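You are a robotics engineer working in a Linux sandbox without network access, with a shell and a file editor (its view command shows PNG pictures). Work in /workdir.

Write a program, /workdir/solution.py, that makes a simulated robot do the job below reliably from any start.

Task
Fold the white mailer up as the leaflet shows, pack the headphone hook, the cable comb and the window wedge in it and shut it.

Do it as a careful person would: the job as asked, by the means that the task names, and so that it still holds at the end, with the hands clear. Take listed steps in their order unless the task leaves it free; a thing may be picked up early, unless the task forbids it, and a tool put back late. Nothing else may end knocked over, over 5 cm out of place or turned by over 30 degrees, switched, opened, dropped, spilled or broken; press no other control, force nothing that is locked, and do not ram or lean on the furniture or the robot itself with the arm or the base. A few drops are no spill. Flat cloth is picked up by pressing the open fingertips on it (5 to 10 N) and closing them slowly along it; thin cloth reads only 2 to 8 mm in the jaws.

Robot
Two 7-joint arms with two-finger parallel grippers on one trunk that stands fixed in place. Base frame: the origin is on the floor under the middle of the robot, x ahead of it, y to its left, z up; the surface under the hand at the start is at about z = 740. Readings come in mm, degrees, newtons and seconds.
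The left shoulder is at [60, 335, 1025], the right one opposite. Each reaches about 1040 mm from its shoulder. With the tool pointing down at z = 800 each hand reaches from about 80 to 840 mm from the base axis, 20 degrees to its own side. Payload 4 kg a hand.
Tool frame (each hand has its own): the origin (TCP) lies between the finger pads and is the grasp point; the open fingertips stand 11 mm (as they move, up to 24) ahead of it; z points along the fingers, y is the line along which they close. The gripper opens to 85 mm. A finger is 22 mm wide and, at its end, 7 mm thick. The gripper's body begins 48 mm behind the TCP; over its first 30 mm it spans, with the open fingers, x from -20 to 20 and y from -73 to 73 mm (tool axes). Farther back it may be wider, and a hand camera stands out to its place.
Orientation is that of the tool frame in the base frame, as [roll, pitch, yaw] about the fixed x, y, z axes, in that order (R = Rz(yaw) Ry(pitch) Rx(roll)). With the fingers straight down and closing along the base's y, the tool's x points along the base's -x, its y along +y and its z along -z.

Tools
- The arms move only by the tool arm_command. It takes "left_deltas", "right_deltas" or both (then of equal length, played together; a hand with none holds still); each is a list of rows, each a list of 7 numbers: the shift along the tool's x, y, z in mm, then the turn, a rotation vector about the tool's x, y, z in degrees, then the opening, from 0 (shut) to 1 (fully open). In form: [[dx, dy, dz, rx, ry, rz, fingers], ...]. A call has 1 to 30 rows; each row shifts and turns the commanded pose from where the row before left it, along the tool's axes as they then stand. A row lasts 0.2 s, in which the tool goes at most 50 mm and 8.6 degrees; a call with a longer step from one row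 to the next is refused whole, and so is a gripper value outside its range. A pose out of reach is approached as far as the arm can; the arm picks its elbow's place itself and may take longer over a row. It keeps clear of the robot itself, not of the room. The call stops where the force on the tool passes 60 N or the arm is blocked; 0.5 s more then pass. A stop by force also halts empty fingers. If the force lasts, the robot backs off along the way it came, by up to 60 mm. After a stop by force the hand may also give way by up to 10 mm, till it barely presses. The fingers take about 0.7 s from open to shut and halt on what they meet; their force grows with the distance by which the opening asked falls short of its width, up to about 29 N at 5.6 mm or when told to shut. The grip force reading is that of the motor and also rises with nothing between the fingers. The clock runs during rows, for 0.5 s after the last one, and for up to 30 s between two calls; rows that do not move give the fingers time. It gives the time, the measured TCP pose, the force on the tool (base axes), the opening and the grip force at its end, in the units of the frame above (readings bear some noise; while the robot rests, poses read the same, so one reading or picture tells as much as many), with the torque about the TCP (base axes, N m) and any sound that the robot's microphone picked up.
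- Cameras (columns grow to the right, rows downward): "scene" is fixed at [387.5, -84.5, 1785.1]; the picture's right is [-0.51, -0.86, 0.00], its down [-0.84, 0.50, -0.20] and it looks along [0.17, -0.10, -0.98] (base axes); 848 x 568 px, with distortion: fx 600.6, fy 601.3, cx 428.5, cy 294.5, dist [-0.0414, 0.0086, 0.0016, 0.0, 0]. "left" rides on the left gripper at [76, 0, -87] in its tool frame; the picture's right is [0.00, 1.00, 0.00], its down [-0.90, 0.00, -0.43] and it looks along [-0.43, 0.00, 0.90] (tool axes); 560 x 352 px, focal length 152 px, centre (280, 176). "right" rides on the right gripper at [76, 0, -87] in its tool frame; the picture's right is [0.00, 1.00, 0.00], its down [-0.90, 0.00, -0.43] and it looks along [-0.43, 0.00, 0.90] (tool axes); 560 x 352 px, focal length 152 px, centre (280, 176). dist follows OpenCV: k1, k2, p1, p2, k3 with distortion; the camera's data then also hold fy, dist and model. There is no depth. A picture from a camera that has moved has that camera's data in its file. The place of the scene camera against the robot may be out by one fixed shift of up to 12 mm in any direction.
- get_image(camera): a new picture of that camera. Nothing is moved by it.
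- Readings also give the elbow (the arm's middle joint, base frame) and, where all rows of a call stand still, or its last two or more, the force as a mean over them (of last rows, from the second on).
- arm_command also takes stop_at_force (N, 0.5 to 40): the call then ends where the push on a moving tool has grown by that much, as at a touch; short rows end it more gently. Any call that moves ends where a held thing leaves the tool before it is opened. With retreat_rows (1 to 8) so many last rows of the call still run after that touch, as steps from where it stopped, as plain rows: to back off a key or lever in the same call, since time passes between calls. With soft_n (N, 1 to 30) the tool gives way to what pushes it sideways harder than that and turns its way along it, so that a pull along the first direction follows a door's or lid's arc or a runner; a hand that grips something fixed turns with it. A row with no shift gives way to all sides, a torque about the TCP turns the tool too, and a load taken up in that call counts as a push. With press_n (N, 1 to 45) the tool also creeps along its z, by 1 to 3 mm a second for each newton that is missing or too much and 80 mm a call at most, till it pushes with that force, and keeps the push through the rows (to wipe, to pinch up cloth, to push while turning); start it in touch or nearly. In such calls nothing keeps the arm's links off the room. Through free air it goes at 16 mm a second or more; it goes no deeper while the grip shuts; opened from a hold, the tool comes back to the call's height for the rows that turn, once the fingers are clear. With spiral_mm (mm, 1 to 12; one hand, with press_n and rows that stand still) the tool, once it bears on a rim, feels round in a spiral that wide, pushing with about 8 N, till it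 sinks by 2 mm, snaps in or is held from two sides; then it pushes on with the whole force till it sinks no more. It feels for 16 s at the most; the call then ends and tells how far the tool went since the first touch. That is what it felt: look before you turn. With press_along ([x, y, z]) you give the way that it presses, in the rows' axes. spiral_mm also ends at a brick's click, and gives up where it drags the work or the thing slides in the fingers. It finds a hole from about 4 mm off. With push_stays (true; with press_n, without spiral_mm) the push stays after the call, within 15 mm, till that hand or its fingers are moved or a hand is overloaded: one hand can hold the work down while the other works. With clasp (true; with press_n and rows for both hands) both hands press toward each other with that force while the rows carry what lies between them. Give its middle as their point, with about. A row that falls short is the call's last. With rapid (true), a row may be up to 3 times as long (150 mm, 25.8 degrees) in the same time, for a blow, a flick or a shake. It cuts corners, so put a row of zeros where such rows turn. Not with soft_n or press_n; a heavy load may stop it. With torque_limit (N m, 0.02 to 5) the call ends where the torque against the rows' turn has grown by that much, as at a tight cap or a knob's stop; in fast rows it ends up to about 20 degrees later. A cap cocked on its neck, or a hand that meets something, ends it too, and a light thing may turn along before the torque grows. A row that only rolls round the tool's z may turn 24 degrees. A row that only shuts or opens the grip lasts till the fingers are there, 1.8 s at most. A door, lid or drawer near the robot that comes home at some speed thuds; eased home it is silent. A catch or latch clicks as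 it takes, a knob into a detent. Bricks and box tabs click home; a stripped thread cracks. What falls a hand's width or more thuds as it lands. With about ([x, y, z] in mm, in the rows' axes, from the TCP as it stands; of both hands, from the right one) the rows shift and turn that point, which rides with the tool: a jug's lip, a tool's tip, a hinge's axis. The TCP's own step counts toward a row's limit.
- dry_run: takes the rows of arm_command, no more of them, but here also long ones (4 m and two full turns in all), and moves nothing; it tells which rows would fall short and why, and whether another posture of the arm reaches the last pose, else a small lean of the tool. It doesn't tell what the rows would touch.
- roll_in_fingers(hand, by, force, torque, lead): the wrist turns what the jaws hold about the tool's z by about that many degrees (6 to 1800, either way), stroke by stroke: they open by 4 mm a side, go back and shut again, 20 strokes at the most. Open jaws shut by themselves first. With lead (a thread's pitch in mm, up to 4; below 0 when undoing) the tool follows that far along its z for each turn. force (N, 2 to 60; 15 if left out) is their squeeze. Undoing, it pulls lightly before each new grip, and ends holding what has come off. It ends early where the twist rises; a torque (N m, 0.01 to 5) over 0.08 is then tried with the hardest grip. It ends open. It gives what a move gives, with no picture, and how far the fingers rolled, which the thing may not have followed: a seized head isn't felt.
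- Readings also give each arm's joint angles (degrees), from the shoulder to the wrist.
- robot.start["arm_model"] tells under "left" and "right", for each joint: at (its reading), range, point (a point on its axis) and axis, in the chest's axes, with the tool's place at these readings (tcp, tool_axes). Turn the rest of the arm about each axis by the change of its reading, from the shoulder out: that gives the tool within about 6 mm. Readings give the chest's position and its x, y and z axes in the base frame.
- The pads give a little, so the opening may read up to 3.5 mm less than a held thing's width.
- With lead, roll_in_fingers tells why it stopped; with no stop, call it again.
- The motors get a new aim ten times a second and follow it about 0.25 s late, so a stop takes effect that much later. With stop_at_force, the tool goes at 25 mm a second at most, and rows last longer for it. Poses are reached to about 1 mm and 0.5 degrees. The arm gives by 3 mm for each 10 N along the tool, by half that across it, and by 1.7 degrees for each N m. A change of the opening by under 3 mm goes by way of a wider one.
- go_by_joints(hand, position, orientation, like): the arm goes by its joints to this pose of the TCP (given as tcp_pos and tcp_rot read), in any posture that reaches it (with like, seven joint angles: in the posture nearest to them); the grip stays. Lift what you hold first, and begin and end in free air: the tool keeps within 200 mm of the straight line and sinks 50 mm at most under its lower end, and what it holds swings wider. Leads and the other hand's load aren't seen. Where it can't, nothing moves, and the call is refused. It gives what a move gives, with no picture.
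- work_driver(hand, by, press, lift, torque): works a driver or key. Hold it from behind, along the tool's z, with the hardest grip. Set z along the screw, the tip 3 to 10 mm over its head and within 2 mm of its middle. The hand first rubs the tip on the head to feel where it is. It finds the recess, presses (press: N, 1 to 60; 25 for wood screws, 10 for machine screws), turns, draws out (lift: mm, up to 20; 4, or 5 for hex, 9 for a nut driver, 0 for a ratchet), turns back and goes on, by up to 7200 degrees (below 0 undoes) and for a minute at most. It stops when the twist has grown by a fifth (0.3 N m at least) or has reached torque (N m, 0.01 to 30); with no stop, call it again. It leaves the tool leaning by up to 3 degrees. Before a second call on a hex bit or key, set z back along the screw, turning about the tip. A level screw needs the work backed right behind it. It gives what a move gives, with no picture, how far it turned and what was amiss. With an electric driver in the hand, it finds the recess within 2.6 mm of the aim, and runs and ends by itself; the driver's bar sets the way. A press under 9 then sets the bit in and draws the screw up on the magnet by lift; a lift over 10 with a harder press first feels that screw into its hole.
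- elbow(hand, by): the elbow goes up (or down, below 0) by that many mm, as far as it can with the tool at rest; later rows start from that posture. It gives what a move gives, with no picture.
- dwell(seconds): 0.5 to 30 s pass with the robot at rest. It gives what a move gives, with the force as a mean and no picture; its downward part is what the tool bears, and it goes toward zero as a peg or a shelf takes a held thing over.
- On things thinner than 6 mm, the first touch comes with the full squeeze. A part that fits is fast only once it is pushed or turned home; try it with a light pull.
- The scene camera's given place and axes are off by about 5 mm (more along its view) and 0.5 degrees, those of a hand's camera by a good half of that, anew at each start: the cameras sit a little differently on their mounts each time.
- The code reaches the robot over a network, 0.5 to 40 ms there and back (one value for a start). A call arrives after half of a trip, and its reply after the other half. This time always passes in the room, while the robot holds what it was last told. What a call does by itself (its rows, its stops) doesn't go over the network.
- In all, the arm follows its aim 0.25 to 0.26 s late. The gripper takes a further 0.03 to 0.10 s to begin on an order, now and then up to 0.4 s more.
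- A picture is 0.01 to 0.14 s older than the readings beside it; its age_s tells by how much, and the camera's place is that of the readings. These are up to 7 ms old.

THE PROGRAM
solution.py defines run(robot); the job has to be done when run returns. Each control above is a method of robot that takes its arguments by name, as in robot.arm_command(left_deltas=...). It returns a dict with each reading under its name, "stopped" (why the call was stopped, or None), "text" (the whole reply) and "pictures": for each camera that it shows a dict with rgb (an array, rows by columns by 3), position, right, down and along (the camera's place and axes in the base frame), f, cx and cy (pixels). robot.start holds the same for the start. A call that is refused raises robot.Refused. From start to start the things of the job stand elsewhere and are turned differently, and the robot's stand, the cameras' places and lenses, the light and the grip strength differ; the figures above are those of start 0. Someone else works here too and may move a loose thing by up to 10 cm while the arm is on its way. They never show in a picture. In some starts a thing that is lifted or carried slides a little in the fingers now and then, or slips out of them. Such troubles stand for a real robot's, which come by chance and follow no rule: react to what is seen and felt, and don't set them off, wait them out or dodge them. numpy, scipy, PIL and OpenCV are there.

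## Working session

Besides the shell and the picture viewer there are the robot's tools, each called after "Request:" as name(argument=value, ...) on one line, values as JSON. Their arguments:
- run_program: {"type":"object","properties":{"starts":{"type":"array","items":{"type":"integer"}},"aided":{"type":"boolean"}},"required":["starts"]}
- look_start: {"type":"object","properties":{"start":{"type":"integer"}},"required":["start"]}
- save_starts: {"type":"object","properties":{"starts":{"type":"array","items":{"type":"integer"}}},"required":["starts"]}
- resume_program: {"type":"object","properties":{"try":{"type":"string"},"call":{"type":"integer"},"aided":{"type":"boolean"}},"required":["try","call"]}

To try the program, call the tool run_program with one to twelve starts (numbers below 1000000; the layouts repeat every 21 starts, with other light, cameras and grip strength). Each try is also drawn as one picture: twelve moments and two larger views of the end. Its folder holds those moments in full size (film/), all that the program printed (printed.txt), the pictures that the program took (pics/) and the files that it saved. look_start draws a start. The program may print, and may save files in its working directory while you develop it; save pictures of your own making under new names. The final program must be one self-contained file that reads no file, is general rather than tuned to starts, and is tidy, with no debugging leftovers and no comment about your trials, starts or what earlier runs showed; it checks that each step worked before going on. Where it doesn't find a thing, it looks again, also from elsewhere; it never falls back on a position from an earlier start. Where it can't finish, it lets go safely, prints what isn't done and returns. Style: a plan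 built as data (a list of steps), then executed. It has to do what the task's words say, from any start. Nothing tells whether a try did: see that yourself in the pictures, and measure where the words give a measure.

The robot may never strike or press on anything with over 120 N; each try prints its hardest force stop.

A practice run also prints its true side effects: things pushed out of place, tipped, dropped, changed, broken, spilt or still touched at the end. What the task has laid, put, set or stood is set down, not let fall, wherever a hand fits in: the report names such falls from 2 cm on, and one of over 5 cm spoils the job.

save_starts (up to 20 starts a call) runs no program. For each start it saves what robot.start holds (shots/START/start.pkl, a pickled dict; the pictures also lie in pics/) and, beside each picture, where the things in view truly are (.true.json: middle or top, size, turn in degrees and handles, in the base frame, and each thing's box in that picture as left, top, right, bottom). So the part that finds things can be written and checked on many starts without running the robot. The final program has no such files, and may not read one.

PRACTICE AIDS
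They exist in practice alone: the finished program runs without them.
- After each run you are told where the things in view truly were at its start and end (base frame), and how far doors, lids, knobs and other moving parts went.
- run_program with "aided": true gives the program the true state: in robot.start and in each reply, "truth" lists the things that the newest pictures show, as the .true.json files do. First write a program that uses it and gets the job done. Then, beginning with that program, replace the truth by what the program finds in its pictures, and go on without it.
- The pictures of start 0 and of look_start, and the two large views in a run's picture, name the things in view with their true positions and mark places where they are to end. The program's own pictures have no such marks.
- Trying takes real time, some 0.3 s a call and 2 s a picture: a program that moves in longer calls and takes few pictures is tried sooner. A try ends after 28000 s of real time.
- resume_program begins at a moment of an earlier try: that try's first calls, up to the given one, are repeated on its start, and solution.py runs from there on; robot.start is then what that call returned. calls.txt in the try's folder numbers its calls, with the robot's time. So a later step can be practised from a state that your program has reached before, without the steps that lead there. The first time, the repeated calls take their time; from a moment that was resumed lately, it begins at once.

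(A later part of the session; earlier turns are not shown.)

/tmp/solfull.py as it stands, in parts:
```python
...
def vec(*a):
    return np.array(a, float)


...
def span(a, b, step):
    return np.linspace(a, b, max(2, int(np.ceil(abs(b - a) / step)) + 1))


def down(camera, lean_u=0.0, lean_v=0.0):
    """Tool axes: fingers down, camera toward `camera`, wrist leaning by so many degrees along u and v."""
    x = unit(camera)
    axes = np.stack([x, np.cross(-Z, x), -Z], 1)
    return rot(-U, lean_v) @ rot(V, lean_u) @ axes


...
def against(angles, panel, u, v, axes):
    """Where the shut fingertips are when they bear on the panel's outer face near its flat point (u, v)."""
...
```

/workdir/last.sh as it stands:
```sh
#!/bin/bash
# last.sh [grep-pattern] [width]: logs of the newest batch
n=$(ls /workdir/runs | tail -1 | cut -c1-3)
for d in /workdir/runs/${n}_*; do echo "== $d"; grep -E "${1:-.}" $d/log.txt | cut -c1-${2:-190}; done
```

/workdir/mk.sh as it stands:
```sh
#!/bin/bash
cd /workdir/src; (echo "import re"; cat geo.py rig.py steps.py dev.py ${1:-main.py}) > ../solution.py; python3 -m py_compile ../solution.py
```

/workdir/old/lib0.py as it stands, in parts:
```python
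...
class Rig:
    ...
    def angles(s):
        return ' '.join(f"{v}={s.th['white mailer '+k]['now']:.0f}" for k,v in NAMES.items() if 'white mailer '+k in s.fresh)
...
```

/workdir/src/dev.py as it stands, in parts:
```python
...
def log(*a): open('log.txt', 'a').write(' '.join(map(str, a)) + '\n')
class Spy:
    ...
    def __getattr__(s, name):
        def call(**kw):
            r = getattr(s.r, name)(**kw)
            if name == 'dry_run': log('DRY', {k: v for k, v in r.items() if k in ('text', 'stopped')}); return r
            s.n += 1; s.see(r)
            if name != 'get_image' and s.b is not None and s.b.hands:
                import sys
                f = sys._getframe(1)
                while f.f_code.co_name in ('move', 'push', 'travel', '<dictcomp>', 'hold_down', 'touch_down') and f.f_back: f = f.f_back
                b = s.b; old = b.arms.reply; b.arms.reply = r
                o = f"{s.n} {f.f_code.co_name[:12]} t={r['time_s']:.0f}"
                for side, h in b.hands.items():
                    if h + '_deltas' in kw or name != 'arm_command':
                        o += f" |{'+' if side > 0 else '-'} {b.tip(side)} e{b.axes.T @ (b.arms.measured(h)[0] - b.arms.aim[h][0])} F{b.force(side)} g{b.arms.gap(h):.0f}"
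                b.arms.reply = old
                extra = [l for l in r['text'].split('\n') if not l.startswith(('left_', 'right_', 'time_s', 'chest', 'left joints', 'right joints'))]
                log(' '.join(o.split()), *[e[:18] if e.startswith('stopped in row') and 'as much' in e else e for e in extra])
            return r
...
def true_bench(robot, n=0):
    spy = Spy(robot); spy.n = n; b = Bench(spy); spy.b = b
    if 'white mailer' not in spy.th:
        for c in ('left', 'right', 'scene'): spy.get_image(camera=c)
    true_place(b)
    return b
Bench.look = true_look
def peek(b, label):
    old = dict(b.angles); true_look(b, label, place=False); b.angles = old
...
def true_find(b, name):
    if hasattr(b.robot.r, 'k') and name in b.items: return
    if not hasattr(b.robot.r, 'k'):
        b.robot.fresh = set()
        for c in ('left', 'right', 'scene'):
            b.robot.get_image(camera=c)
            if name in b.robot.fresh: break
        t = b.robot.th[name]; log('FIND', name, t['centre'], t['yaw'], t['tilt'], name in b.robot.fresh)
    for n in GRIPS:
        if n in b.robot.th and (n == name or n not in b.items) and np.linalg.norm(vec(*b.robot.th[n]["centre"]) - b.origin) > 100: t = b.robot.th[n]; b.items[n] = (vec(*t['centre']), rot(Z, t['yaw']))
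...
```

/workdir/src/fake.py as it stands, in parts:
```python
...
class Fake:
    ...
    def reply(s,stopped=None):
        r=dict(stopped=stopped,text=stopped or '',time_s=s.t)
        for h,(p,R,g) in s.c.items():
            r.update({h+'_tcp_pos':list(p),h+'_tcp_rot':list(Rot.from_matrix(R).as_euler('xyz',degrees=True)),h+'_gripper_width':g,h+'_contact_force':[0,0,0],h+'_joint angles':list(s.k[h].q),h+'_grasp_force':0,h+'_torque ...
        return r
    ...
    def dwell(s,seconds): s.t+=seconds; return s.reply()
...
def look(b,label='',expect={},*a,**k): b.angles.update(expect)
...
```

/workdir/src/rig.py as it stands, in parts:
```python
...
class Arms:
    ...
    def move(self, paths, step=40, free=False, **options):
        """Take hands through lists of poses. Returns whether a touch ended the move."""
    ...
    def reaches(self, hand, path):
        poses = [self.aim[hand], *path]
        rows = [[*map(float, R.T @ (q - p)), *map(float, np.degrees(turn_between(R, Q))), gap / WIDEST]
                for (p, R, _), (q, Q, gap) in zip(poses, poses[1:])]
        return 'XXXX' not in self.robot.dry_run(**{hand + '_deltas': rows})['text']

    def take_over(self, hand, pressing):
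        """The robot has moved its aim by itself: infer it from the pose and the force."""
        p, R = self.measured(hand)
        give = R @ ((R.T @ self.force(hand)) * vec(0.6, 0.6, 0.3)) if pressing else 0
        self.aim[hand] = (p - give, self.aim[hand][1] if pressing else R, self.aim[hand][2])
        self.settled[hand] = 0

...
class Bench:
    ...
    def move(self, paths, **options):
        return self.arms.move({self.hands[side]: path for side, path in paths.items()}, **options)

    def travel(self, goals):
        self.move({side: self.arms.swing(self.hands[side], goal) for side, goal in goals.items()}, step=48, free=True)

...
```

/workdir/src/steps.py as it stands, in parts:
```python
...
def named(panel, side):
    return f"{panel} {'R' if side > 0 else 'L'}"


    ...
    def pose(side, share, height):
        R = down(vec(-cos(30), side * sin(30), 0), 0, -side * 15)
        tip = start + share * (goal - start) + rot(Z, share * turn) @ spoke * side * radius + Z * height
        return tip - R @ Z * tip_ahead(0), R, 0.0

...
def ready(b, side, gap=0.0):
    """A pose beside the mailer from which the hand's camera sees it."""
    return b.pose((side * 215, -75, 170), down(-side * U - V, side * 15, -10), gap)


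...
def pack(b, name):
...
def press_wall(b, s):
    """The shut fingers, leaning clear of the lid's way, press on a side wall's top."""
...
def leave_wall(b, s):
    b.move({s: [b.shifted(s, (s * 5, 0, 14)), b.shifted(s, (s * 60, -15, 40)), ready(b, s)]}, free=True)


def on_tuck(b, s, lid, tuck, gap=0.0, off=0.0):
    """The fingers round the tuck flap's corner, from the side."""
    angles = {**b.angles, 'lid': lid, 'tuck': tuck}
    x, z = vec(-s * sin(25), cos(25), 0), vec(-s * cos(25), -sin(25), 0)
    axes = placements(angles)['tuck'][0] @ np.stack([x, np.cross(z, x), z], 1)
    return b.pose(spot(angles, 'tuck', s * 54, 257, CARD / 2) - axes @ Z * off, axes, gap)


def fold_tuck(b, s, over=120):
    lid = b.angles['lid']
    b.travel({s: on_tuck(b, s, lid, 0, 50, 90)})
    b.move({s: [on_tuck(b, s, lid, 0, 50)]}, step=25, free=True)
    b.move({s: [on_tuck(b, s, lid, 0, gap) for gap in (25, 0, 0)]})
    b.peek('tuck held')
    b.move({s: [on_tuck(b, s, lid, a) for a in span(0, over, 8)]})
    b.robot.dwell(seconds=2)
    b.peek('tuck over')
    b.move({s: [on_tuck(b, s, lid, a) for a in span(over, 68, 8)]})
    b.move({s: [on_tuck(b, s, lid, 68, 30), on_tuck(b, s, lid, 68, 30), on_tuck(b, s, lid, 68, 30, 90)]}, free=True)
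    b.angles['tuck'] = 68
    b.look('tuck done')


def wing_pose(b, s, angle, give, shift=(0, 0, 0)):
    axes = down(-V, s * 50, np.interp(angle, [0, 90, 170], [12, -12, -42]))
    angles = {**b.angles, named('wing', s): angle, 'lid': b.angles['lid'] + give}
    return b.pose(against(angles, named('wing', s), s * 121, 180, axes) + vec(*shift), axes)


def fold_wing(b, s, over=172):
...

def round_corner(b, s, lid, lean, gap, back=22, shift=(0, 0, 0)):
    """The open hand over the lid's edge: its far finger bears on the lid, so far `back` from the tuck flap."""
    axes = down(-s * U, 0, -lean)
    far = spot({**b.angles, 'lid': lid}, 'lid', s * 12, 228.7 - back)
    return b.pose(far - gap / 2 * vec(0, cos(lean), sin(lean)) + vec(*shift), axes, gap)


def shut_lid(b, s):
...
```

```bash
cd /workdir; grep DRY runs/041*/log.txt | head -3 | cut -c1-600; ./last.sh . 180 | grep -v DRY | sed -E 's/(fe|be|o|t|i)[LR]=(8[6-9]|9[0-3]) //g'
```

```text
DRY {'stopped': None, 'text': 'left hand would fall short: row 1 (row 1: joint 4 at its end (1 is at the shoulder); short by 388.0 mm and 0.0 degrees; no clear posture reaches the last pose from here)'}
DRY {'stopped': None, 'text': 'every row is in reach'}
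DRY {'stopped': None, 'text': 'every row is in reach'}
== /workdir/runs/041_start14
271 pick t=342 |- [-236.4 238.9 114.7] e[-0.5 -1.3 0.8] F[-0.1 -0.4 0.2] g85
272 pick t=343 |- [-201.6 268.5 12.4] e[ 0.1 -0.5 -1.1] F[ 0.1 -0.2 -0.5] g85
273 pick t=345 |- [-199.9 269.9 7.3] e[-0.1 -0.6 -0.7] F[-0.1 -0.5 0.2] g68
274 pick t=346 |- [-201. 269.5 47.6] e[-1.2 -1.1 -0.4] F[ 0.1 0. -0.4] g68
275 bring_near t=348 |- [-224.2 137.3 47.9] e[ 0.4 2.3 -0.1] F[-0.3 0.6 -0.6] g68
276 set_down t=349 |- [-223.6 137.1 15.2] e[1. 2.1 0.2] F[-0.4 -0.2 -0.3] g68
277 set_down t=351 |- [-223.9 136.9 6.6] e[0.7 1.9 2.6] F[ 0.4 -0.4 0.6] g68 stopped in row 4 (
278 set_down t=352 |- [-225.4 135. 11. ] e[-0.4 -0.9 0.1] F[ 0.5 0.3 -0.8] g79
279 set_down t=354 |- [-260.9 105.4 112.2] e[-1.6 -1.8 0.7] F[1.1 0.2 0. ] g79
280 pick t=357 |- [-224.1 134.8 116.9] e[ 0.4 -0.1 -0.6] F[-0.3 0.5 -0.2] g56
281 pick t=359 |- [-224.6 135.6 7.5] e[-0.1 0.7 -0. ] F[-0.2 -0.1 -0.9] g56
282 pick t=360 |- [-224.5 135.3 3.8] e[-0.1 0.2 0.3] F[-0.3 0.6 0.3] g26
283 pick t=361 |- [-223.5 134.8 42.6] e[ 0.9 -0.3 -0.9] F[-0.3 -0.1 -1.8] g26
284 pack t=362 |- [-224.2 134.4 113.2] e[ 0.2 -0.6 -0.3] F[ 0.1 -1.1 -0.3] g26
285 pack t=364 |- [-161.4 -28.3 111.3] e[-0.3 0.6 0.9] F[-0.4 -0. 0.3] g26
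286 pack t=365 |- [-51.8 -6. 70.5] e[ 1.2 2.1 -1.6] F[-0.6 -0.9 0.4] g26
287 set_down t=366 |- [-54.1 -3.8 18. ] e[-1.1 0.2 -1.1] F[-0.2 -0. 0.4] g26
288 set_down t=368 |- [-54.1 -3.7 11.2] e[-1.1 0.3 3.1] F[ 0. -0.3 -0.3] g26 stopped in row 4 (
289 set_down t=369 |- [-52.8 -4. 13.8] e[ 0.9 -0.3 0.7] F[ 0. -0.3 0.1] g37
290 set_down t=370 |- [-12.5 -5.5 116.6] e[ 0. -1.8 1.5] F[ 0.4 0.2 -0.2] g37
291 pack t=372 |- [-214.2 -73.5 168.9] e[ 0.9 1.3 -1.1] F[ 0.6 -0.3 -0.5] g0
293 LOOK packed wL=5 | [578.0, -19.0, 741.0] -91.0 0  ?F,B,feL,feR (82s)
294 pick t=375 |+ [219.8 260.3 113. ] e[-2.1 1. -0.4] F[ 1.1 -0.2 -0.6] g85
295 pick t=376 |+ [203.9 303. 19.1] e[-1.9 1.8 6.1] F[-1.7 1.9 7.4] g85
296 pick t=378 |+ [203.8 305.9 4.3] e[-0.3 -0.4 3.4] F[ 0.4 -2.1 6.9] g0
297 pick t=379 |+ [204.1 305.8 38.1] e[-0.1 -0.4 -2.8] F[ 1. 0.4 -0.2] g0
                                                               ~~~~^^^^^^^^^
  File "solution.py", line 737, in pack
    bring_near(b, side, name)
    ~~~~~~~~~~^^^^^^^^^^^^^^^
  File "solution.py", line 725, in bring_near
    pick(b, side, pose)
    ~~~~^^^^^^^^^^^^^^^
  File "solution.py", line 701, in pick
    raise GiveUp('it is not in the fingers')
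<run_path>.GiveUp: it is not in the fingers
```

```bash
cd /workdir; ls runs/041_start14/film runs/041_start14/pics; tail -12 runs/041_start14/calls.txt | cut -c1-300
```

```text
runs/041_start14/film:
00_300s.png
01_300s.png
02_317s.png
03_317s.png
04_334s.png
05_334s.png
06_352s.png
07_352s.png
08_372s.png
09_372s.png
10_379s.png
11_379s.png

runs/041_start14/pics:
318_right.json
318_right.png
345_left.json
345_left.png
346_right.json
346_right.png
290 366.2 s arm_command
291 367.8 s arm_command
292 368.9 s arm_command
293 370.2 s arm_command
294 372.2 s arm_command
295 372.2 s get_image
296 372.3 s get_image
297 372.3 s dry_run
298 374.6 s arm_command
299 376.1 s arm_command
300 377.9 s arm_command
301 378.9 s arm_command
```

View /workdir/runs/041_start14/film.png

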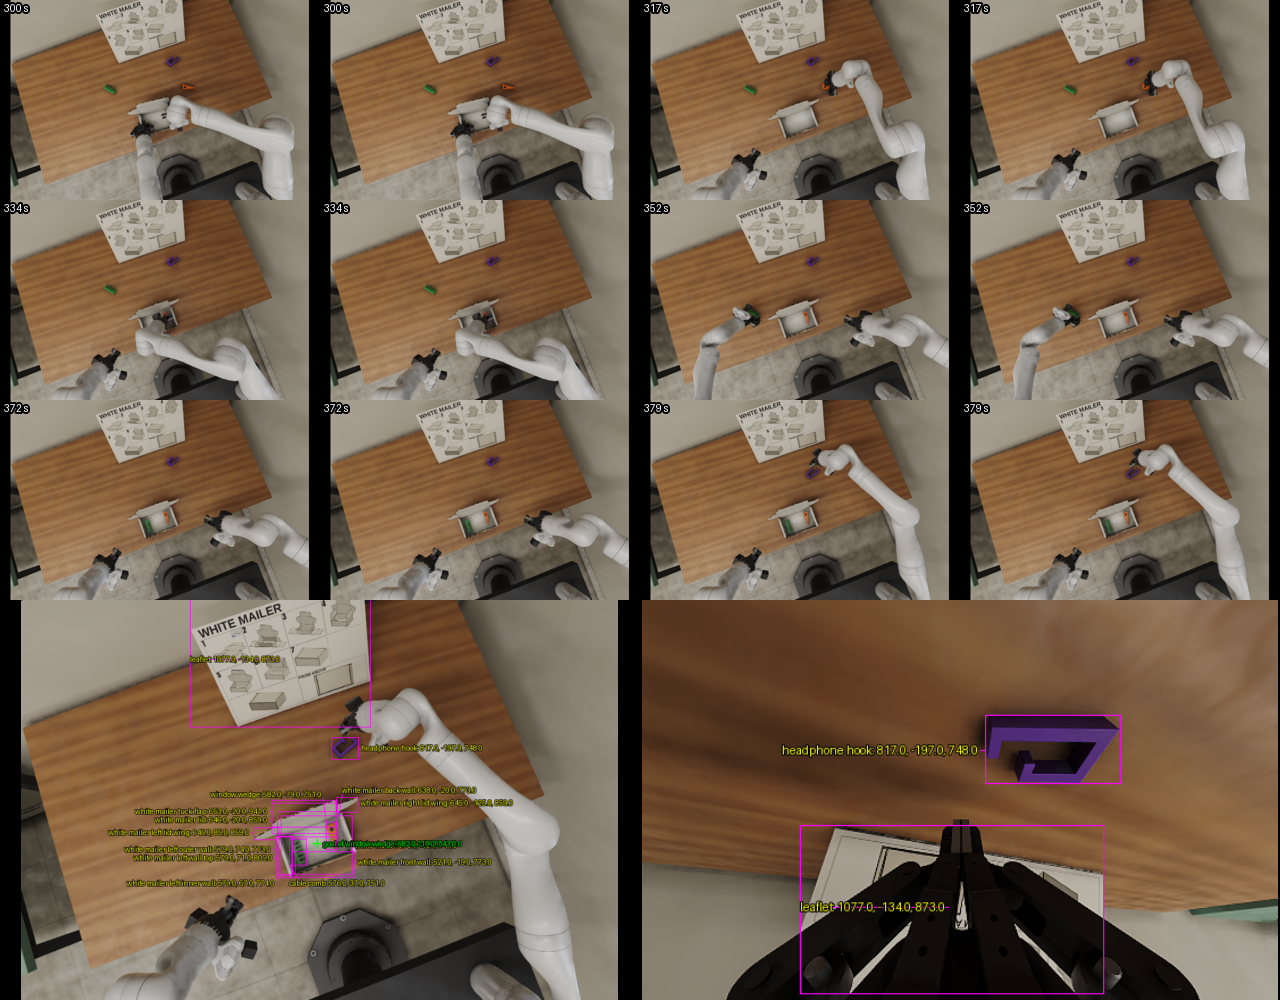

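```bash
cd /workdir/src; sed -i "s/if name == 'dry_run': log('DRY', {k: v for k, v in r.items() if k in ('text', 'stopped')}); return r/if name == 'dry_run':\n                s.n += 1\n                if 'every row' not in r['text']: log('DRY', r['text'][:120])\n                return r/" dev.py; sed -i "s/hasattr(b.robot.r, 'k')/(type(b.robot.r).__name__ == 'Fake')/g" dev.py; sed -i "s/        return 'XXXX' not in self.robot.dry_run/        return 'fall short' not in self.robot.dry_run/" rig.py
cat > m2.py <<'E'


def run(robot):
    b = true_bench(robot, 298)
    try:
        b.angles.update(front=89, back=86, lid=1, **{named(p, s): 90 for p in ('outer', 'top', 'inner', 'front ear', 'back ear') for s in (1, -1)})
        name = 'headphone hook'
        b.find(name)
        p, R, g = b.arms.aim['right']
        for d in (30, 60, 85, 100, 108):
            b.move({1: [(p + R @ Z * d, R, g)]}); b.find(name)
        b.peek('low')
        b.move({1: [(p, R, g)]}, free=True)
        pack(b, name)
        press_wall(b, -1)
        fold_tuck(b, 1)
        fold_wing(b, 1)
        leave_wall(b, -1)
        press_wall(b, 1)
        fold_wing(b, -1)
        shut_lid(b, -1)
        leave_wall(b, 1)
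        b.look('end', {}, ('left', 'right', 'scene'))
    except Exception:
        log(traceback.format_exc()[-400:])
E
sed -i "s/        for c in ('left', 'right', 'scene'):\n            b.robot.get_image/XX/" dev.py; python3 - <<'E'
s=open('dev.py').read()
s=s.replace("""        for c in ('left', 'right', 'scene'):
            b.robot.get_image(camera=c)
            if name""","""        for c in ('left', 'scene') if 'comb' in name else ('right', 'scene'):
            b.robot.get_image(camera=c)
            if name""")
open('dev.py','w').write(s)
E
cd ..; ./mk.sh m2.py; cat > last.sh <<'E'
#!/bin/bash
# last.sh [grep-pattern] [width]: logs of the newest batch
n=$(ls /workdir/runs | tail -1 | cut -c1-3)
for d in /workdir/runs/${n}_*; do echo "== $d"; grep -E "${1:-.}" $d/log.txt | sed -E 's/(fe|be|o|t|i)[LR]=(8[6-9]|9[0-3]) //g' | cut -c1-${2:-190}; done
E
```

```text
(no output)
```

Request:
resume_program(try="041_start14", call=298, aided=true)

```text
start 14: the program ran to its end; ended at 427 s after 52 calls; force stops 0; side effects: od mailer flap is still touched; od mailer left side is still touched; od mailer left roll is still touched; picture: runs/042_start14/film.png
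truly, at the start (base frame, mm): white mailer middle [574.0, -22.0, 741.0], turned -93.0 degrees; headphone hook middle [887.0, -226.0, 748.0], turned 110.0 degrees; white mailer inside top [578.0, -23.0, 743.0], turned -93.0 degrees; cable comb middle [852.0, 176.0, 748.0], turned -141.0 degrees; window wedge middle [709.0, -256.0, 748.0], turned -105.0 degrees; white mailer right inner wall middle [564.0, -216.0, 741.0], turned to 0.0 degrees (shut 90.0, open 0.0); white mailer right wall top middle [566.0, -182.0, 741.0], turned to 0.0 degrees (shut 90.0, open 0.0); white mailer left inner wall middle [585.0, 171.0, 741.0], turned to 0.0 degrees (shut 90.0, open 0.0); white mailer left wall top middle [583.0, 137.0, 741.0], turned to 0.0 degrees (shut 90.0, open 0.0); white mailer left front ear middle [494.0, 97.0, 741.0], turned to -0.0 degrees (shut 90.0, open 0.0); white mailer left outer wall middle [581.0, 102.0, 741.0], turned to -0.0 degrees (shut 90.0, open 0.0); white mailer right outer wall middle [567.0, -147.0, 741.0], turned to -0.0 degrees (shut 90.0, open 0.0); white mailer right front ear middle [481.0, -132.0, 741.0], turned to -0.0 degrees (shut 90.0, open 0.0); white mailer right back ear middle [655.0, -142.0, 741.0], turned to 0.0 degrees (shut 90.0, open 0.0); white mailer left back ear middle [667.0, 88.0, 741.0], turned to 0.0 degrees (shut 90.0, open 0.0); white mailer front wall middle [487.0, -18.0, 741.0], turned to -0.0 degrees (shut 90.0, open 0.0)
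truly, at the end (base frame, mm): white mailer middle [580.0, -20.0, 742.0], turned -90.0 degrees; headphone hook middle [577.0, -19.0, 751.0], turned 180.0 degrees; white mailer inside top [584.0, -20.0, 743.0], turned -90.0 degrees; cable comb middle [577.0, 36.0, 751.0], turned 180.0 degrees; window wedge middle [584.0, -79.0, 752.0], turned -177.0 degrees; white mailer left wall top middle [580.0, 69.0, 804.0], turned to 89.9 degrees (shut 90.0, open 0.0); white mailer left outer wall middle [580.0, 73.0, 773.0], turned to 90.4 degrees (shut 90.0, open 0.0); white mailer left inner wall middle [580.0, 66.0, 773.0], turned to 89.4 degrees (shut 90.0, open 0.0); white mailer right lid wing middle [646.0, -125.0, 860.0], turned to -1.4 degrees (shut 90.0, open 0.0); white mailer left back ear middle [614.0, 69.0, 774.0], turned to 90.9 degrees (shut 90.0, open 0.0); white mailer tuck flap middle [621.0, -19.0, 905.0], turned to 110.8 degrees (shut 90.0, open 0.0); white mailer left lid wing middle [643.0, 86.0, 859.0], turned to 4.8 degrees (shut 90.0, open 0.0); white mailer lid middle [645.0, -20.0, 860.0], turned to 2.9 degrees (shut 90.0, open 0.0); white mailer right wall top middle [580.0, -110.0, 806.0], turned to 88.9 degrees (shut 90.0, open 0.0); white mailer front wall middle [523.0, -20.0, 773.0], turned to 89.4 degrees (shut 90.0, open 0.0); white mailer right back ear middle [615.0, -110.0, 775.0], turned to 89.5 degrees (shut 90.0, open 0.0)
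truly, parts that move: white mailer right inner wall turns from 90 (shut) to 0 (open) degrees: 0 at the start, 0 to 90.4 on the way, 90.4 at the end; white mailer right wall top turns from 90 (shut) to 0 (open) degrees: 0 at the start, 0 to 88.9 on the way, 88.9 at the end; white mailer left inner wall turns from 90 (shut) to 0 (open) degrees: 0 at the start, 0 to 89.4 on the way, 89.4 at the end; white mailer left wall top turns from 90 (shut) to 0 (open) degrees: 0 at the start, 0 to 90 on the way, 89.9 at the end; white mailer left front ear turns from 90 (shut) to 0 (open) degrees: -0 at the start, -0 to -0 on the way, -0 at the end; white mailer left outer wall turns from 90 (shut) to 0 (open) degrees: -0 at the start, -0 to 90.4 on the way, 90.4 at the end; white mailer right outer wall turns from 90 (shut) to 0 (open) degrees: -0 at the start, -0 to 89.5 on the way, 89.5 at the end; white mailer right front ear turns from 90 (shut) to 0 (open) degrees: -0 at the start, -0 to -0 on the way, -0 at the end
```

```bash
cd /workdir; ./last.sh . 170
```

```text
== /workdir/runs/042_start14
FIND headphone hook [887.0, -226.0, 748.0] 110.0 0 True
300 run t=376 |+ [216.9 270.6 86.3] e[ 1.7 -1. 0.8] F[-0.4 0.4 -0.9] g86
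FIND headphone hook [887.0, -226.0, 748.0] 110.0 0 True
302 run t=377 |+ [213.6 280.9 58.1] e[ 2.8 -1.9 0. ] F[-0.3 -0.1 -0.4] g86
FIND headphone hook [829.0, -194.0, 748.0] 111.0 0 True
304 run t=378 |+ [209. 290.4 33.8] e[ 1.9 -1.8 -1.4] F[ 0. -0.1 -0.1] g86
FIND headphone hook [826.0, -192.0, 748.0] 111.0 0 True
306 run t=379 |+ [206.3 297.2 20.3] e[ 1.5 -0.6 -1.1] F[0.6 1.1 0. ] g86
FIND headphone hook [827.0, -192.0, 748.0] 111.0 0 True
308 run t=380 |+ [204.7 301.3 19.9] e[1.1 0.5 5.7] F[0.2 0.4 5. ] g86
FIND headphone hook [829.0, -191.0, 752.0] 111.0 13 True
311 LOOK low F=89 B=84 wL=5 | [578.0, -19.0, 741.0] -91.0 0  ?feL,beL,feR,oR,tR,iR (25s)
312 run t=382 |+ [220.5 259.3 110.6] e[ 0.8 -1.2 -2.3] F[ 0. -0.4 -0.1] g85
FIND headphone hook [827.0, -192.0, 748.0] 111.0 0 True
315 pick t=382 |+ [185.2 213.3 118.4] e[ 0.9 -0. 0.9] F[-0. 0.5 -0.1] g85
316 pick t=384 |+ [174.5 241.1 12.6] e[ 1.6 -0.3 0.8] F[ 0.4 0.4 -0.5] g85
317 pick t=385 |+ [174. 242.5 7.4] e[ 1.6 -0.3 0.8] F[-0.8 0.7 1.6] g70
318 pick t=386 |+ [173.4 242.9 47.2] e[1. 0.2 0.6] F[-0.1 -0.3 -0.8] g70
319 bring_near t=388 |+ [193.8 136.4 46.6] e[-0.7 1.6 0. ] F[0.8 0. 0. ] g70
320 set_down t=390 |+ [195. 134.4 14.4] e[ 0.5 -0.4 0.8] F[ 0.4 -0.1 0. ] g70
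321 set_down t=391 |+ [193.6 134.6 7.2] e[-0.9 -0.2 4.6] F[0.3 0.7 0. ] g70 stopped in row 4 (
322 set_down t=393 |+ [194.2 133.2 11.7] e[ 0.2 -0.4 -0.1] F[-0.5 -0.1 -0.3] g81
323 set_down t=394 |+ [206.6 105.1 118. ] e[ 1.2 -0.4 0.5] F[-0.4 -0.4 0.5] g81
FIND headphone hook [719.0, -211.0, 748.0] 111.0 0 True
326 pick t=397 |+ [182.8 142.2 120.7] e[-1.1 0.2 0.7] F[0.6 0.8 0.9] g71
327 pick t=399 |+ [184.1 143. 10.3] e[0.2 1.1 0.3] F[-0.1 0.1 -0.1] g71
328 pick t=400 |+ [183.3 142.7 2.7] e[-0.6 0.5 -0.8] F[-0.2 -0. 0.6] g40
329 pick t=401 |+ [183.9 142.6 42.4] e[-0. 0.4 -1.1] F[-0.4 -0.5 -0.2] g40
330 pack t=402 |+ [183.9 142.6 112.6] e[-0. 0.5 -0.9] F[ 0.3 -0.7 -0.7] g40
331 pack t=404 |+ [173.2 -36.1 103.9] e[ 3.3 -1.1 -2.6] F[ 0.8 -0.1 -0.4] g40
332 pack t=407 |+ [ -1.4 -12.4 65.6] e[-1.4 1.5 -0.9] F[0.1 0.4 0.4] g40
333 set_down t=408 |+ [-0.2 -8.9 13. ] e[-0.1 1. -0.5] F[ 0.1 -0.1 0.2] g40
334 set_down t=409 |+ [-1.1 -8.9 5.6] e[-1. 1. 3.1] F[0.9 0.3 0.7] g40 stopped in row 4 (
335 set_down t=410 |+ [-1.1 -9.2 8.3] e[ 0. -0.3 0. ] F[-0.2 -0.4 -0.1] g51
336 set_down t=411 |+ [ -0.6 -10. 117.6] e[ 0.5 -1.1 -0.7] F[-0.5 0.2 -0.9] g51
337 pack t=413 |+ [215. -74.9 169.6] e[-0.1 0. -0.4] F[ 0.4 -0.5 0.4] g0
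339 LOOK packed wL=5 | [578.0, -19.0, 741.0] -91.0 0  ?F,B,feL,feR (90s)
340 press_wall t=415 |+ [214.7 -75. 170.2] e[-0.4 0.1 0.3] F[-0.6 -0.7 -1. ] g0 |- [-134.3 -14.9 109.1] e[ 0.6 0.2 -0.9] F[-0.4 -0.6 0. ] g0
341 press_wall t=416 |- [-89.7 -5.4 72.5] e[-0.2 -0.3 0.6] F[-0.3 -1.3 0.6] g0
342 press_wall t=418 |- [-89.6 -4.9 67.4] e[-0.2 0.2 -4.9] F[-3.8 -5. 25.1] g0
344 LOOK wall pressed F=89 B=84 wL=5 | [578.0, -19.0, 741.0] -91.0 0  ?feL,feR,beR,oR (103s)
345 fold_tuck t=420 |+ [134.4 78.7 239.9] e[-1.3 1.1 0.7] F[-0.4 -1.1 -0.4] g51
346 fold_tuck t=422 |+ [ 53.2 73.6 200.5] e[-1. -0.9 -0.8] F[-0.3 -0.7 0.1] g51
347 fold_tuck t=424 |+ [ 53.1 74.5 201.7] e[-0.8 0. 0.3] F[-0.4 -1.1 0. ] g3
349 LOOK tuck held F=89 B=84 wL=5 | [578.0, -20.0, 741.0] -91.0 0  ?feL,feR,beR,oR,iR (130s)
350 fold_tuck t=427 |+ [ 52.6 44.3 165.8] e[-1.2 -2.7 5.9] F[ 0.1 -1.8 0.3] g3 right hand out of reach, approached as far as the arm can: row 16 (row 16: joint 2, 7 at it
^^^^^^^^^^^^^^^^^^^^^^^^^^^^^^^^^^^^^^^^^^^^
  File "solution.py", line 273, in move
    return self.arms.move({self.hands[side]: path for side, path in paths.items()}, **options)
           ~~~~~~~~~~~~~~^^^^^^^^^^^^^^^^^^^^^^^^^^^^^^^^^^^^^^^^^^^^^^^^^^^^^^^^^^^^^^^^^^^^^
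  File "solution.py", line 183, in move
    raise GiveUp('a pose is out of reach')
<run_path>.GiveUp: a pose is out of reach
```

```bash
cd /workdir/src; python3 - <<'E'
s=open('steps.py').read()
s=s.replace('''def fold_tuck(b, s, over=120):''','''def fold_tuck(b, s, over=114):''')
s=s.replace('''    b.move({s: [on_tuck(b, s, lid, a) for a in span(0, over, 8)]})
''','''    b.move({s: [on_tuck(b, s, lid - np.interp(a, [50, over], [0, 11]), a) for a in span(0, over, 8)]})
''').replace('''    b.move({s: [on_tuck(b, s, lid, a) for a in span(over, 68, 8)]})
    b.move({s: [on_tuck(b, s, lid, 68, 30), on_tuck(b, s, lid, 68, 30), on_tuck(b, s, lid, 68, 30, 90)]}, free=True)
    b.angles['tuck'] = 68
''','''    b.move({s: [on_tuck(b, s, lid - np.interp(a, [62, over], [0, 11]), a) for a in span(over, 62, 8)]})
    b.move({s: [on_tuck(b, s, lid, 62, 30), on_tuck(b, s, lid, 62, 30), on_tuck(b, s, lid, 62, 30, 90)]}, free=True)
    b.angles['tuck'] = 62
''')
open('steps.py','w').write(s)
E
cat > m2.py <<'E'


def run(robot):
    b = true_bench(robot, 349)
    try:
        b.angles.update(front=89, back=84, lid=1, **{named(p, s): 90 for p in ('outer', 'top', 'inner', 'front ear', 'back ear') for s in (1, -1)})
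        b.arms.take_over('left', True)
        s = 1; over = 114; lid = 1
        b.move({s: [on_tuck(b, s, lid - np.interp(a, [50, over], [0, 11]), a) for a in span(0, over, 8)]})
        log(b.arms.reply['right_joint angles'])
        b.robot.dwell(seconds=2)
        b.peek('tuck over')
        b.move({s: [on_tuck(b, s, lid - np.interp(a, [62, over], [0, 11]), a) for a in span(over, 62, 8)]})
        b.move({s: [on_tuck(b, s, lid, 62, 30), on_tuck(b, s, lid, 62, 30), on_tuck(b, s, lid, 62, 30, 90)]}, free=True)
        b.angles['tuck'] = 62
        b.look('tuck done')
        fold_wing(b, 1)
        leave_wall(b, -1)
        press_wall(b, 1)
        fold_wing(b, -1)
        shut_lid(b, -1)
        leave_wall(b, 1)
        b.look('end', {}, ('left', 'right', 'scene'))
    except Exception:
        log(traceback.format_exc()[-400:])
E
cd ..; ./mk.sh m2.py
```

```text
(no output)
```

Request:
resume_program(try="042_start14", call=349, aided=true)

```text
start 14: the program ran to its end; ended at 497 s after 59 calls; force stops 0; side effects: none; picture: runs/043_start14/film.png
truly, at the start (base frame, mm): white mailer middle [574.0, -22.0, 741.0], turned -93.0 degrees; headphone hook middle [887.0, -226.0, 748.0], turned 110.0 degrees; white mailer inside top [578.0, -23.0, 743.0], turned -93.0 degrees; cable comb middle [852.0, 176.0, 748.0], turned -141.0 degrees; window wedge middle [709.0, -256.0, 748.0], turned -105.0 degrees; white mailer right inner wall middle [564.0, -216.0, 741.0], turned to 0.0 degrees (shut 90.0, open 0.0); white mailer right wall top middle [566.0, -182.0, 741.0], turned to 0.0 degrees (shut 90.0, open 0.0); white mailer left inner wall middle [585.0, 171.0, 741.0], turned to 0.0 degrees (shut 90.0, open 0.0); white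 mailer left wall top middle [583.0, 137.0, 741.0], turned to 0.0 degrees (shut 90.0, open 0.0); white mailer left front ear middle [494.0, 97.0, 741.0], turned to -0.0 degrees (shut 90.0, open 0.0); white mailer left outer wall middle [581.0, 102.0, 741.0], turned to -0.0 degrees (shut 90.0, open 0.0); white mailer right outer wall middle [567.0, -147.0, 741.0], turned to -0.0 degrees (shut 90.0, open 0.0); white mailer right front ear middle [481.0, -132.0, 741.0], turned to -0.0 degrees (shut 90.0, open 0.0); white mailer right back ear middle [655.0, -142.0, 741.0], turned to 0.0 degrees (shut 90.0, open 0.0); white mailer left back ear middle [667.0, 88.0, 741.0], turned to 0.0 degrees (shut 90.0, open 0.0); white mailer front wall middle [487.0, -18.0, 741.0], turned to -0.0 degrees (shut 90.0, open 0.0)
truly, at the end (base frame, mm): white mailer middle [562.0, -17.0, 741.0], turned -98.0 degrees; headphone hook middle [559.0, -16.0, 751.0], turned 170.0 degrees; white mailer inside top [566.0, -17.0, 743.0], turned -98.0 degrees; cable comb middle [568.0, 39.0, 751.0], turned 171.0 degrees; window wedge middle [558.0, -78.0, 751.0], turned 174.0 degrees; white mailer right lid wing middle [572.0, -119.0, 851.0], turned to -41.5 degrees (shut 90.0, open 0.0); white mailer left lid wing middle [574.0, 60.0, 821.0], turned to 99.6 degrees (shut 90.0, open 0.0); white mailer right wall top middle [548.0, -106.0, 805.0], turned to 88.3 degrees (shut 90.0, open 0.0); white mailer left wall top middle [575.0, 73.0, 804.0], turned to 91.2 degrees (shut 90.0, open 0.0); white mailer right outer wall middle [548.0, -109.0, 773.0], turned to 89.5 degrees (shut 90.0, open 0.0); white mailer left outer wall middle [575.0, 76.0, 773.0], turned to 89.6 degrees (shut 90.0,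 open 0.0); white mailer right inner wall middle [549.0, -102.0, 774.0], turned to 91.0 degrees (shut 90.0, open 0.0); white mailer left inner wall middle [574.0, 69.0, 773.0], turned to 88.1 degrees (shut 90.0, open 0.0); white mailer tuck flap middle [515.0, -10.0, 893.0], turned to -5.5 degrees (shut 90.0, open 0.0); white mailer lid middle [577.0, -19.0, 839.0], turned to 53.1 degrees (shut 90.0, open 0.0); white mailer front wall middle [505.0, -8.0, 773.0], turned to 89.3 degrees (shut 90.0, open 0.0)
truly, parts that move: white mailer right inner wall turns from 90 (shut) to 0 (open) degrees: 0 at the start, 0 to 91 on the way, 91 at the end; white mailer right wall top turns from 90 (shut) to 0 (open) degrees: 0 at the start, 0 to 88.9 on the way, 88.3 at the end; white mailer left inner wall turns from 90 (shut) to 0 (open) degrees: 0 at the start, 0 to 89.5 on the way, 88.1 at the end; white mailer left wall top turns from 90 (shut) to 0 (open) degrees: 0 at the start, 0 to 91.3 on the way, 91.2 at the end; white mailer left front ear turns from 90 (shut) to 0 (open) degrees: -0 at the start, -0 to -0 on the way, -0 at the end; white mailer left outer wall turns from 90 (shut) to 0 (open) degrees: -0 at the start, -0 to 90.4 on the way, 89.6 at the end; white mailer right outer wall turns from 90 (shut) to 0 (open) degrees: -0 at the start, -0 to 90.4 on the way, 89.5 at the end; white mailer right front ear turns from 90 (shut) to 0 (open) degrees: -0 at the start, -0 to 90.1 on the way, 89.5 at the end
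```

```bash
cd /workdir; ./last.sh . 170
```

```text
== /workdir/runs/043_start14
350 run t=427 |+ [ 52.9 62.4 167.1] e[-0.9 -2.5 1.8] F[-3.1 -1.1 1.6] g4
[-47.5, 119.8, -95.9, 102.3, 56.1, 16.3, 157.5]
351 run t=430 |+ [ 53. 62.6 167. ] e[-0.8 -2.3 1.7] F[-3.1 -1.7 2.3] g4 |- [-91.1 -3.8 66.4] e[ 0.9 -0.9 8.2] F[-4.3 -3.4 22.6] g0
353 LOOK tuck over F=89 L=-8 T=111 wL=5 | [579.0, -20.0, 741.0] -90.0 0  ?B,feL,feR,oR,iR (36s)
354 run t=432 |+ [ 53.5 47.8 189.4] e[-0.4 -1. 1.2] F[-3.3 -0.5 0.8] g3
355 run t=434 |+ [135.9 16.3 211. ] e[ 0.3 -0.6 1.8] F[ 0.2 -1.1 -0.6] g30
357 LOOK tuck done F=89 B=84 L=2 T=60 wL=5 | [579.0, -21.0, 741.0] -90.0 0  ?feL,feR,beR,iR (57s)
358 fold_wing t=437 |+ [198.8 102.5 143. ] e[ 2.7 1.1 -0.7] F[-0.4 -0.2 -0.1] g0
359 fold_wing t=438 |+ [122.7 101.9 122.4] e[ 1.6 0.5 -1.3] F[ 0.3 -0.1 -0.3] g0
360 fold_wing t=442 |+ [ 56.1 64.3 134.1] e[11.5 1.7 7.2] F[17.5 -1.1 11. ] g0
361 fold_wing t=446 |+ [ 55.4 64.5 133.3] e[10.8 1.9 6.4] F[17.5 -0.6 10.5] g0 |- [-98.3 -0.7 64.6] e[-5.1 1.4 6.5] F[-12. -2. 25.2] g0
363 LOOK wing over F=89 L=28 T=60 wL=5 wR=9 | [592.0, -15.0, 742.0] -84.0 0  ?B,feL,beL,feR,beR (110s)
364 fold_wing t=448 |+ [ 95.3 29.4 126.7] e[ 0.8 -0. -0.5] F[ 0.2 -0.7 -0.3] g0
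365 fold_wing t=450 |+ [217. -74.3 169.2] e[ 2. 0.8 -0.8] F[-0.2 0.9 0.2] g0
367 LOOK wing done F=89 B=91 L=13 T=60 wL=4 | [563.0, -35.0, 741.0] -101.0 0  ?feL,beL,feR,beR,iR (129s)
368 leave_wall t=452 |- [-212.3 -78.2 151.7] e[ 2.9 -3.1 -18.2] F[-1. 0.1 0.1] g0
369 press_wall t=454 |+ [136.2 -14.6 110.6] e[1.3 0.4 0.6] F[0.3 0.3 0.1] g0 |- [-214.8 -73.7 170.1] e[0.2 1.2 0.1] F[-0.4 0.2 -0.4] g0
370 press_wall t=456 |+ [90.1 -5.1 72. ] e[ 0.6 -0.1 -0. ] F[ 0.2 -0.6 -0.4] g0
371 press_wall t=457 |+ [89.2 -4.8 67.5] e[-0.1 0.1 -4.7] F[ 4.4 -3. 24.6] g0
373 LOOK wall pressed F=89 B=91 L=12 T=60 wL=4 | [563.0, -34.0, 741.0] -101.0 0  ?feL,beL,oL,feR,beR (149s)
374 fold_wing t=460 |- [-195.3 74.9 145. ] e[ 0.7 -0.3 -1.3] F[-0.9 -0.1 0.5] g0
375 fold_wing t=462 |- [-121.4 75.1 126.3] e[-0.4 -0.1 -0. ] F[ 0.4 -0.3 0. ] g0
376 fold_wing t=465 |- [-45.3 34.9 124.7] e[-0.3 0.5 0.7] F[-0.3 -1.1 -0.1] g0
377 fold_wing t=470 |+ [89.5 -4.2 67.4] e[-2.1 -0.5 9.2] F[ 4. -1.1 23. ] g0 |- [-45.4 35.3 124.6] e[-0.4 0.9 0.7] F[-0.6 -1.2 0.3] g0
379 LOOK wing over B=91 T=60 wL=172 | [562.0, -33.0, 741.0] -100.0 0  ?F,feL,beL,feR,beR (203s)
380 fold_wing t=472 |- [-94.1 4. 114. ] e[ 0.2 -0.3 -0.6] F[-0.3 -0.5 -0.3] g0
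381 fold_wing t=475 |- [-214.6 -75.3 170.5] e[ 0.3 -0.2 0.5] F[-0.5 -0.3 -0.9] g0
383 LOOK wing done F=89 B=91 L=6 T=60 wL=100 | [562.0, -33.0, 741.0] -100.0 0  ?feL,beL,oL,feR,beR (220s)
384 shut_lid t=476 |- [-71. 6.6 225.4] e[ 1. 0.9 -0.5] F[-0. 0.2 0.1] g80
385 shut_lid t=478 |- [-11.1 14.6 146.8] e[0.9 0.9 0.9] F[ 0.8 0.7 -0.1] g80
386 shut_lid t=481 |- [-14. -37.5 100.1] e[-2. 3.8 6.5] F[-1.9 4.2 8.8] g83
388 LOOK lid half down F=89 L=42 T=60 wL=100 wR=-36 | [557.0, -29.0, 741.0] -97.0 0  ?B,feL,beL,feR,beR (241s)
389 shut_lid t=483 |- [-13.4 -25.8 108.6] e[-1.4 0.3 0.2] F[-1.6 1.3 1.1] g53
391 LOOK tuck in F=89 L=44 T=58 wL=100 wR=-45 | [557.0, -29.0, 741.0] -97.0 0  ?B,feL,beL,feR,beR (249s)
392 shut_lid t=485 |- [-12.6 -43.7 94.5] e[-0.5 0.3 7.6] F[-5.4 -4.9 11.2] g61
394 LOOK entered F=89 L=58 T=32 wL=100 wR=-68 | [557.0, -29.0, 741.0] -97.0 0  ?B,feL,beL,feR,beR (256s)
395 shut_lid t=487 |- [-10. -60.9 90.4] e[1.9 0. 3.8] F[-0.8 -0.7 6.3] g73
397 LOOK freed F=89 L=66 T=12 wL=100 wR=-74 | [558.0, -29.0, 741.0] -97.0 0  ?B,feL,beL,feR,beR (267s)
398 shut_lid t=490 |- [ -9.4 -68.8 63.1] e[ 2.5 -2.2 1.7] F[-1.7 -3. 1.5] g71 stopped in row 11 (left hand): the held thing left the tool; the commanded pose is now the m
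399 shut_lid t=492 |- [-12.3 -65.5 60.7] e[-0.3 1.3 -0.4] F[-0.3 -1.5 0.3] g70
401 LOOK down F=89 L=93 T=-28 wL=100 wR=-74 | [560.0, -28.0, 741.0] -98.0 0  ?B,feL,beL,oL,beR (287s)
402 shut_lid t=494 |- [-216.2 -74.2 168.2] e[-1.2 0.8 -1.8] F[-0.6 -0.7 0.3] g0
404 LOOK shut F=89 B=88 L=53 T=-6 wL=100 wR=-42 | [562.0, -17.0, 741.0] -98.0 0  ?feL,beL,iL,feR,beR (298s)
405 leave_wall t=497 |+ [211.7 -76.7 150.8] e[ -3.3 -1.6 -19.1] F[-0.8 0.7 -0.9] g0
408 LOOK end F=89 L=53 T=-6 wL=100 wR=-42 | [562.0, -17.0, 741.0] -98.0 0  ?B,feL,feR,beR (306s)
```

```bash
cd /workdir/src; python3 - <<'E'
s=open('steps.py').read()
i=s.index("def wing_pose("); j=s.index("def round_corner(")
s=s[:i]+'''def wing_pose(b, s, angle, giving, shift=(0, 0, 0)):
    """The shut fingers on the wing's outer face. The lid gives way: forward at first, backward at last."""
    axes, angles = down(-V, s * 50, np.interp(angle, [0, 90, 170], [12, -12, -42])), {**b.angles, named('wing', s): angle}
    if giving:
        angles.update(back=np.interp(angle, [70, 150], [91, 87]), lid=np.interp(angle, [50, 160], [17, 0]))
    return b.pose(against(angles, named('wing', s), s * 123, 178, axes) + vec(*shift), axes)


def fold_wing(b, s, over=170):
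    b.travel({s: wing_pose(b, s, 0, False, (s * 75, 22, 20))})
    b.move({s: [wing_pose(b, s, 0, False, (0, 22, 0))]}, free=True)
    b.move({s: [wing_pose(b, s, a, True) for a in span(12, over, 12)]})
    b.robot.dwell(seconds=3)
    b.peek('wing over')
    b.move({s: [wing_pose(b, s, a, True) for a in span(over, 85, 20)] + [wing_pose(b, s, 85, True, (s * 50, -10, 10)), ready(b, s)]}, free=True)
    b.angles[named('wing', s)] = 95
    b.look('wing done')


'''+s[j:]
open('steps.py','w').write(s)
E
cat > m2.py <<'E'


def run(robot):
    b = true_bench(robot, 357)
    try:
        b.angles.update(front=89, back=84, lid=2, tuck=60, **{named(p, s): 90 for p in ('outer', 'top', 'inner', 'front ear', 'back ear') for s in (1, -1)})
        b.arms.take_over('left', True)
        fold_wing(b, 1)
        leave_wall(b, -1)
        press_wall(b, 1)
        fold_wing(b, -1)
        shut_lid(b, -1)
        leave_wall(b, 1)
        b.look('end', {}, ('left', 'right', 'scene'))
    except Exception:
        log(traceback.format_exc()[-400:])
E
cd ..; ./mk.sh m2.py
```

```text
(no output)
```

Request:
resume_program(try="043_start14", call=357, aided=true)

```text
start 14: the program ran to its end; ended at 492 s after 48 calls; force stops 0; side effects: none; picture: runs/044_start14/film.png
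truly, at the start (base frame, mm): white mailer middle [574.0, -22.0, 741.0], turned -93.0 degrees; headphone hook middle [887.0, -226.0, 748.0], turned 110.0 degrees; white mailer inside top [578.0, -23.0, 743.0], turned -93.0 degrees; cable comb middle [852.0, 176.0, 748.0], turned -141.0 degrees; window wedge middle [709.0, -256.0, 748.0], turned -105.0 degrees; white mailer right inner wall middle [564.0, -216.0, 741.0], turned to 0.0 degrees (shut 90.0, open 0.0); white mailer right wall top middle [566.0, -182.0, 741.0], turned to 0.0 degrees (shut 90.0, open 0.0); white mailer left inner wall middle [585.0, 171.0, 741.0], turned to 0.0 degrees (shut 90.0, open 0.0); white mailer left wall top middle [583.0, 137.0, 741.0], turned to 0.0 degrees (shut 90.0, open 0.0); white mailer left front ear middle [494.0, 97.0, 741.0], turned to -0.0 degrees (shut 90.0, open 0.0); white mailer left outer wall middle [581.0, 102.0, 741.0], turned to -0.0 degrees (shut 90.0, open 0.0); white mailer right outer wall middle [567.0, -147.0, 741.0], turned to -0.0 degrees (shut 90.0, open 0.0); white mailer right front ear middle [481.0, -132.0, 741.0], turned to -0.0 degrees (shut 90.0, open 0.0); white mailer right back ear middle [655.0, -142.0, 741.0], turned to 0.0 degrees (shut 90.0, open 0.0); white mailer left back ear middle [667.0, 88.0, 741.0], turned to 0.0 degrees (shut 90.0, open 0.0); white mailer front wall middle [487.0, -18.0, 741.0], turned to -0.0 degrees (shut 90.0, open 0.0)
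truly, at the end (base frame, mm): white mailer middle [572.0, -18.0, 741.0], turned -91.0 degrees; headphone hook middle [569.0, -16.0, 751.0], turned 179.0 degrees; white mailer inside top [576.0, -18.0, 743.0], turned -91.0 degrees; cable comb middle [570.0, 38.0, 751.0], turned 179.0 degrees; window wedge middle [575.0, -77.0, 751.0], turned -178.0 degrees; white mailer left lid wing middle [571.0, 61.0, 825.0], turned to 98.9 degrees (shut 90.0, open 0.0); white mailer right lid wing middle [570.0, -96.0, 825.0], turned to 99.9 degrees (shut 90.0, open 0.0); white mailer right wall top middle [571.0, -108.0, 805.0], turned to 88.4 degrees (shut 90.0, open 0.0); white mailer left wall top middle [573.0, 73.0, 805.0], turned to 89.5 degrees (shut 90.0, open 0.0); white mailer right outer wall middle [571.0, -111.0, 773.0], turned to 89.6 degrees (shut 90.0, open 0.0); white mailer left outer wall middle [573.0, 76.0, 773.0], turned to 89.6 degrees (shut 90.0, open 0.0); white mailer right inner wall middle [571.0, -104.0, 774.0], turned to 90.9 degrees (shut 90.0, open 0.0); white mailer left inner wall middle [573.0, 69.0, 774.0], turned to 89.9 degrees (shut 90.0, open 0.0); white mailer tuck flap middle [524.0, -17.0, 896.0], turned to 5.4 degrees (shut 90.0, open 0.0); white mailer lid middle [586.0, -18.0, 842.0], turned to 46.3 degrees (shut 90.0, open 0.0); white mailer front wall middle [515.0, -17.0, 773.0], turned to 89.3 degrees (shut 90.0, open 0.0)
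truly, parts that move: white mailer right inner wall turns from 90 (shut) to 0 (open) degrees: 0 at the start, 0 to 90.9 on the way, 90.9 at the end; white mailer right wall top turns from 90 (shut) to 0 (open) degrees: 0 at the start, 0 to 88.9 on the way, 88.4 at the end; white mailer left inner wall turns from 90 (shut) to 0 (open) degrees: 0 at the start, 0 to 89.9 on the way, 89.9 at the end; white mailer left wall top turns from 90 (shut) to 0 (open) degrees: 0 at the start, 0 to 89.9 on the way, 89.5 at the end; white mailer left front ear turns from 90 (shut) to 0 (open) degrees: -0 at the start, -0 to 90.2 on the way, 90.2 at the end; white mailer left outer wall turns from 90 (shut) to 0 (open) degrees: -0 at the start, -0 to 90.4 on the way, 89.6 at the end; white mailer right outer wall turns from 90 (shut) to 0 (open) degrees: -0 at the start, -0 to 90.4 on the way, 89.6 at the end; white mailer right front ear turns from 90 (shut) to 0 (open) degrees: -0 at the start, -0 to 90.1 on the way, 90.1 at the end
```

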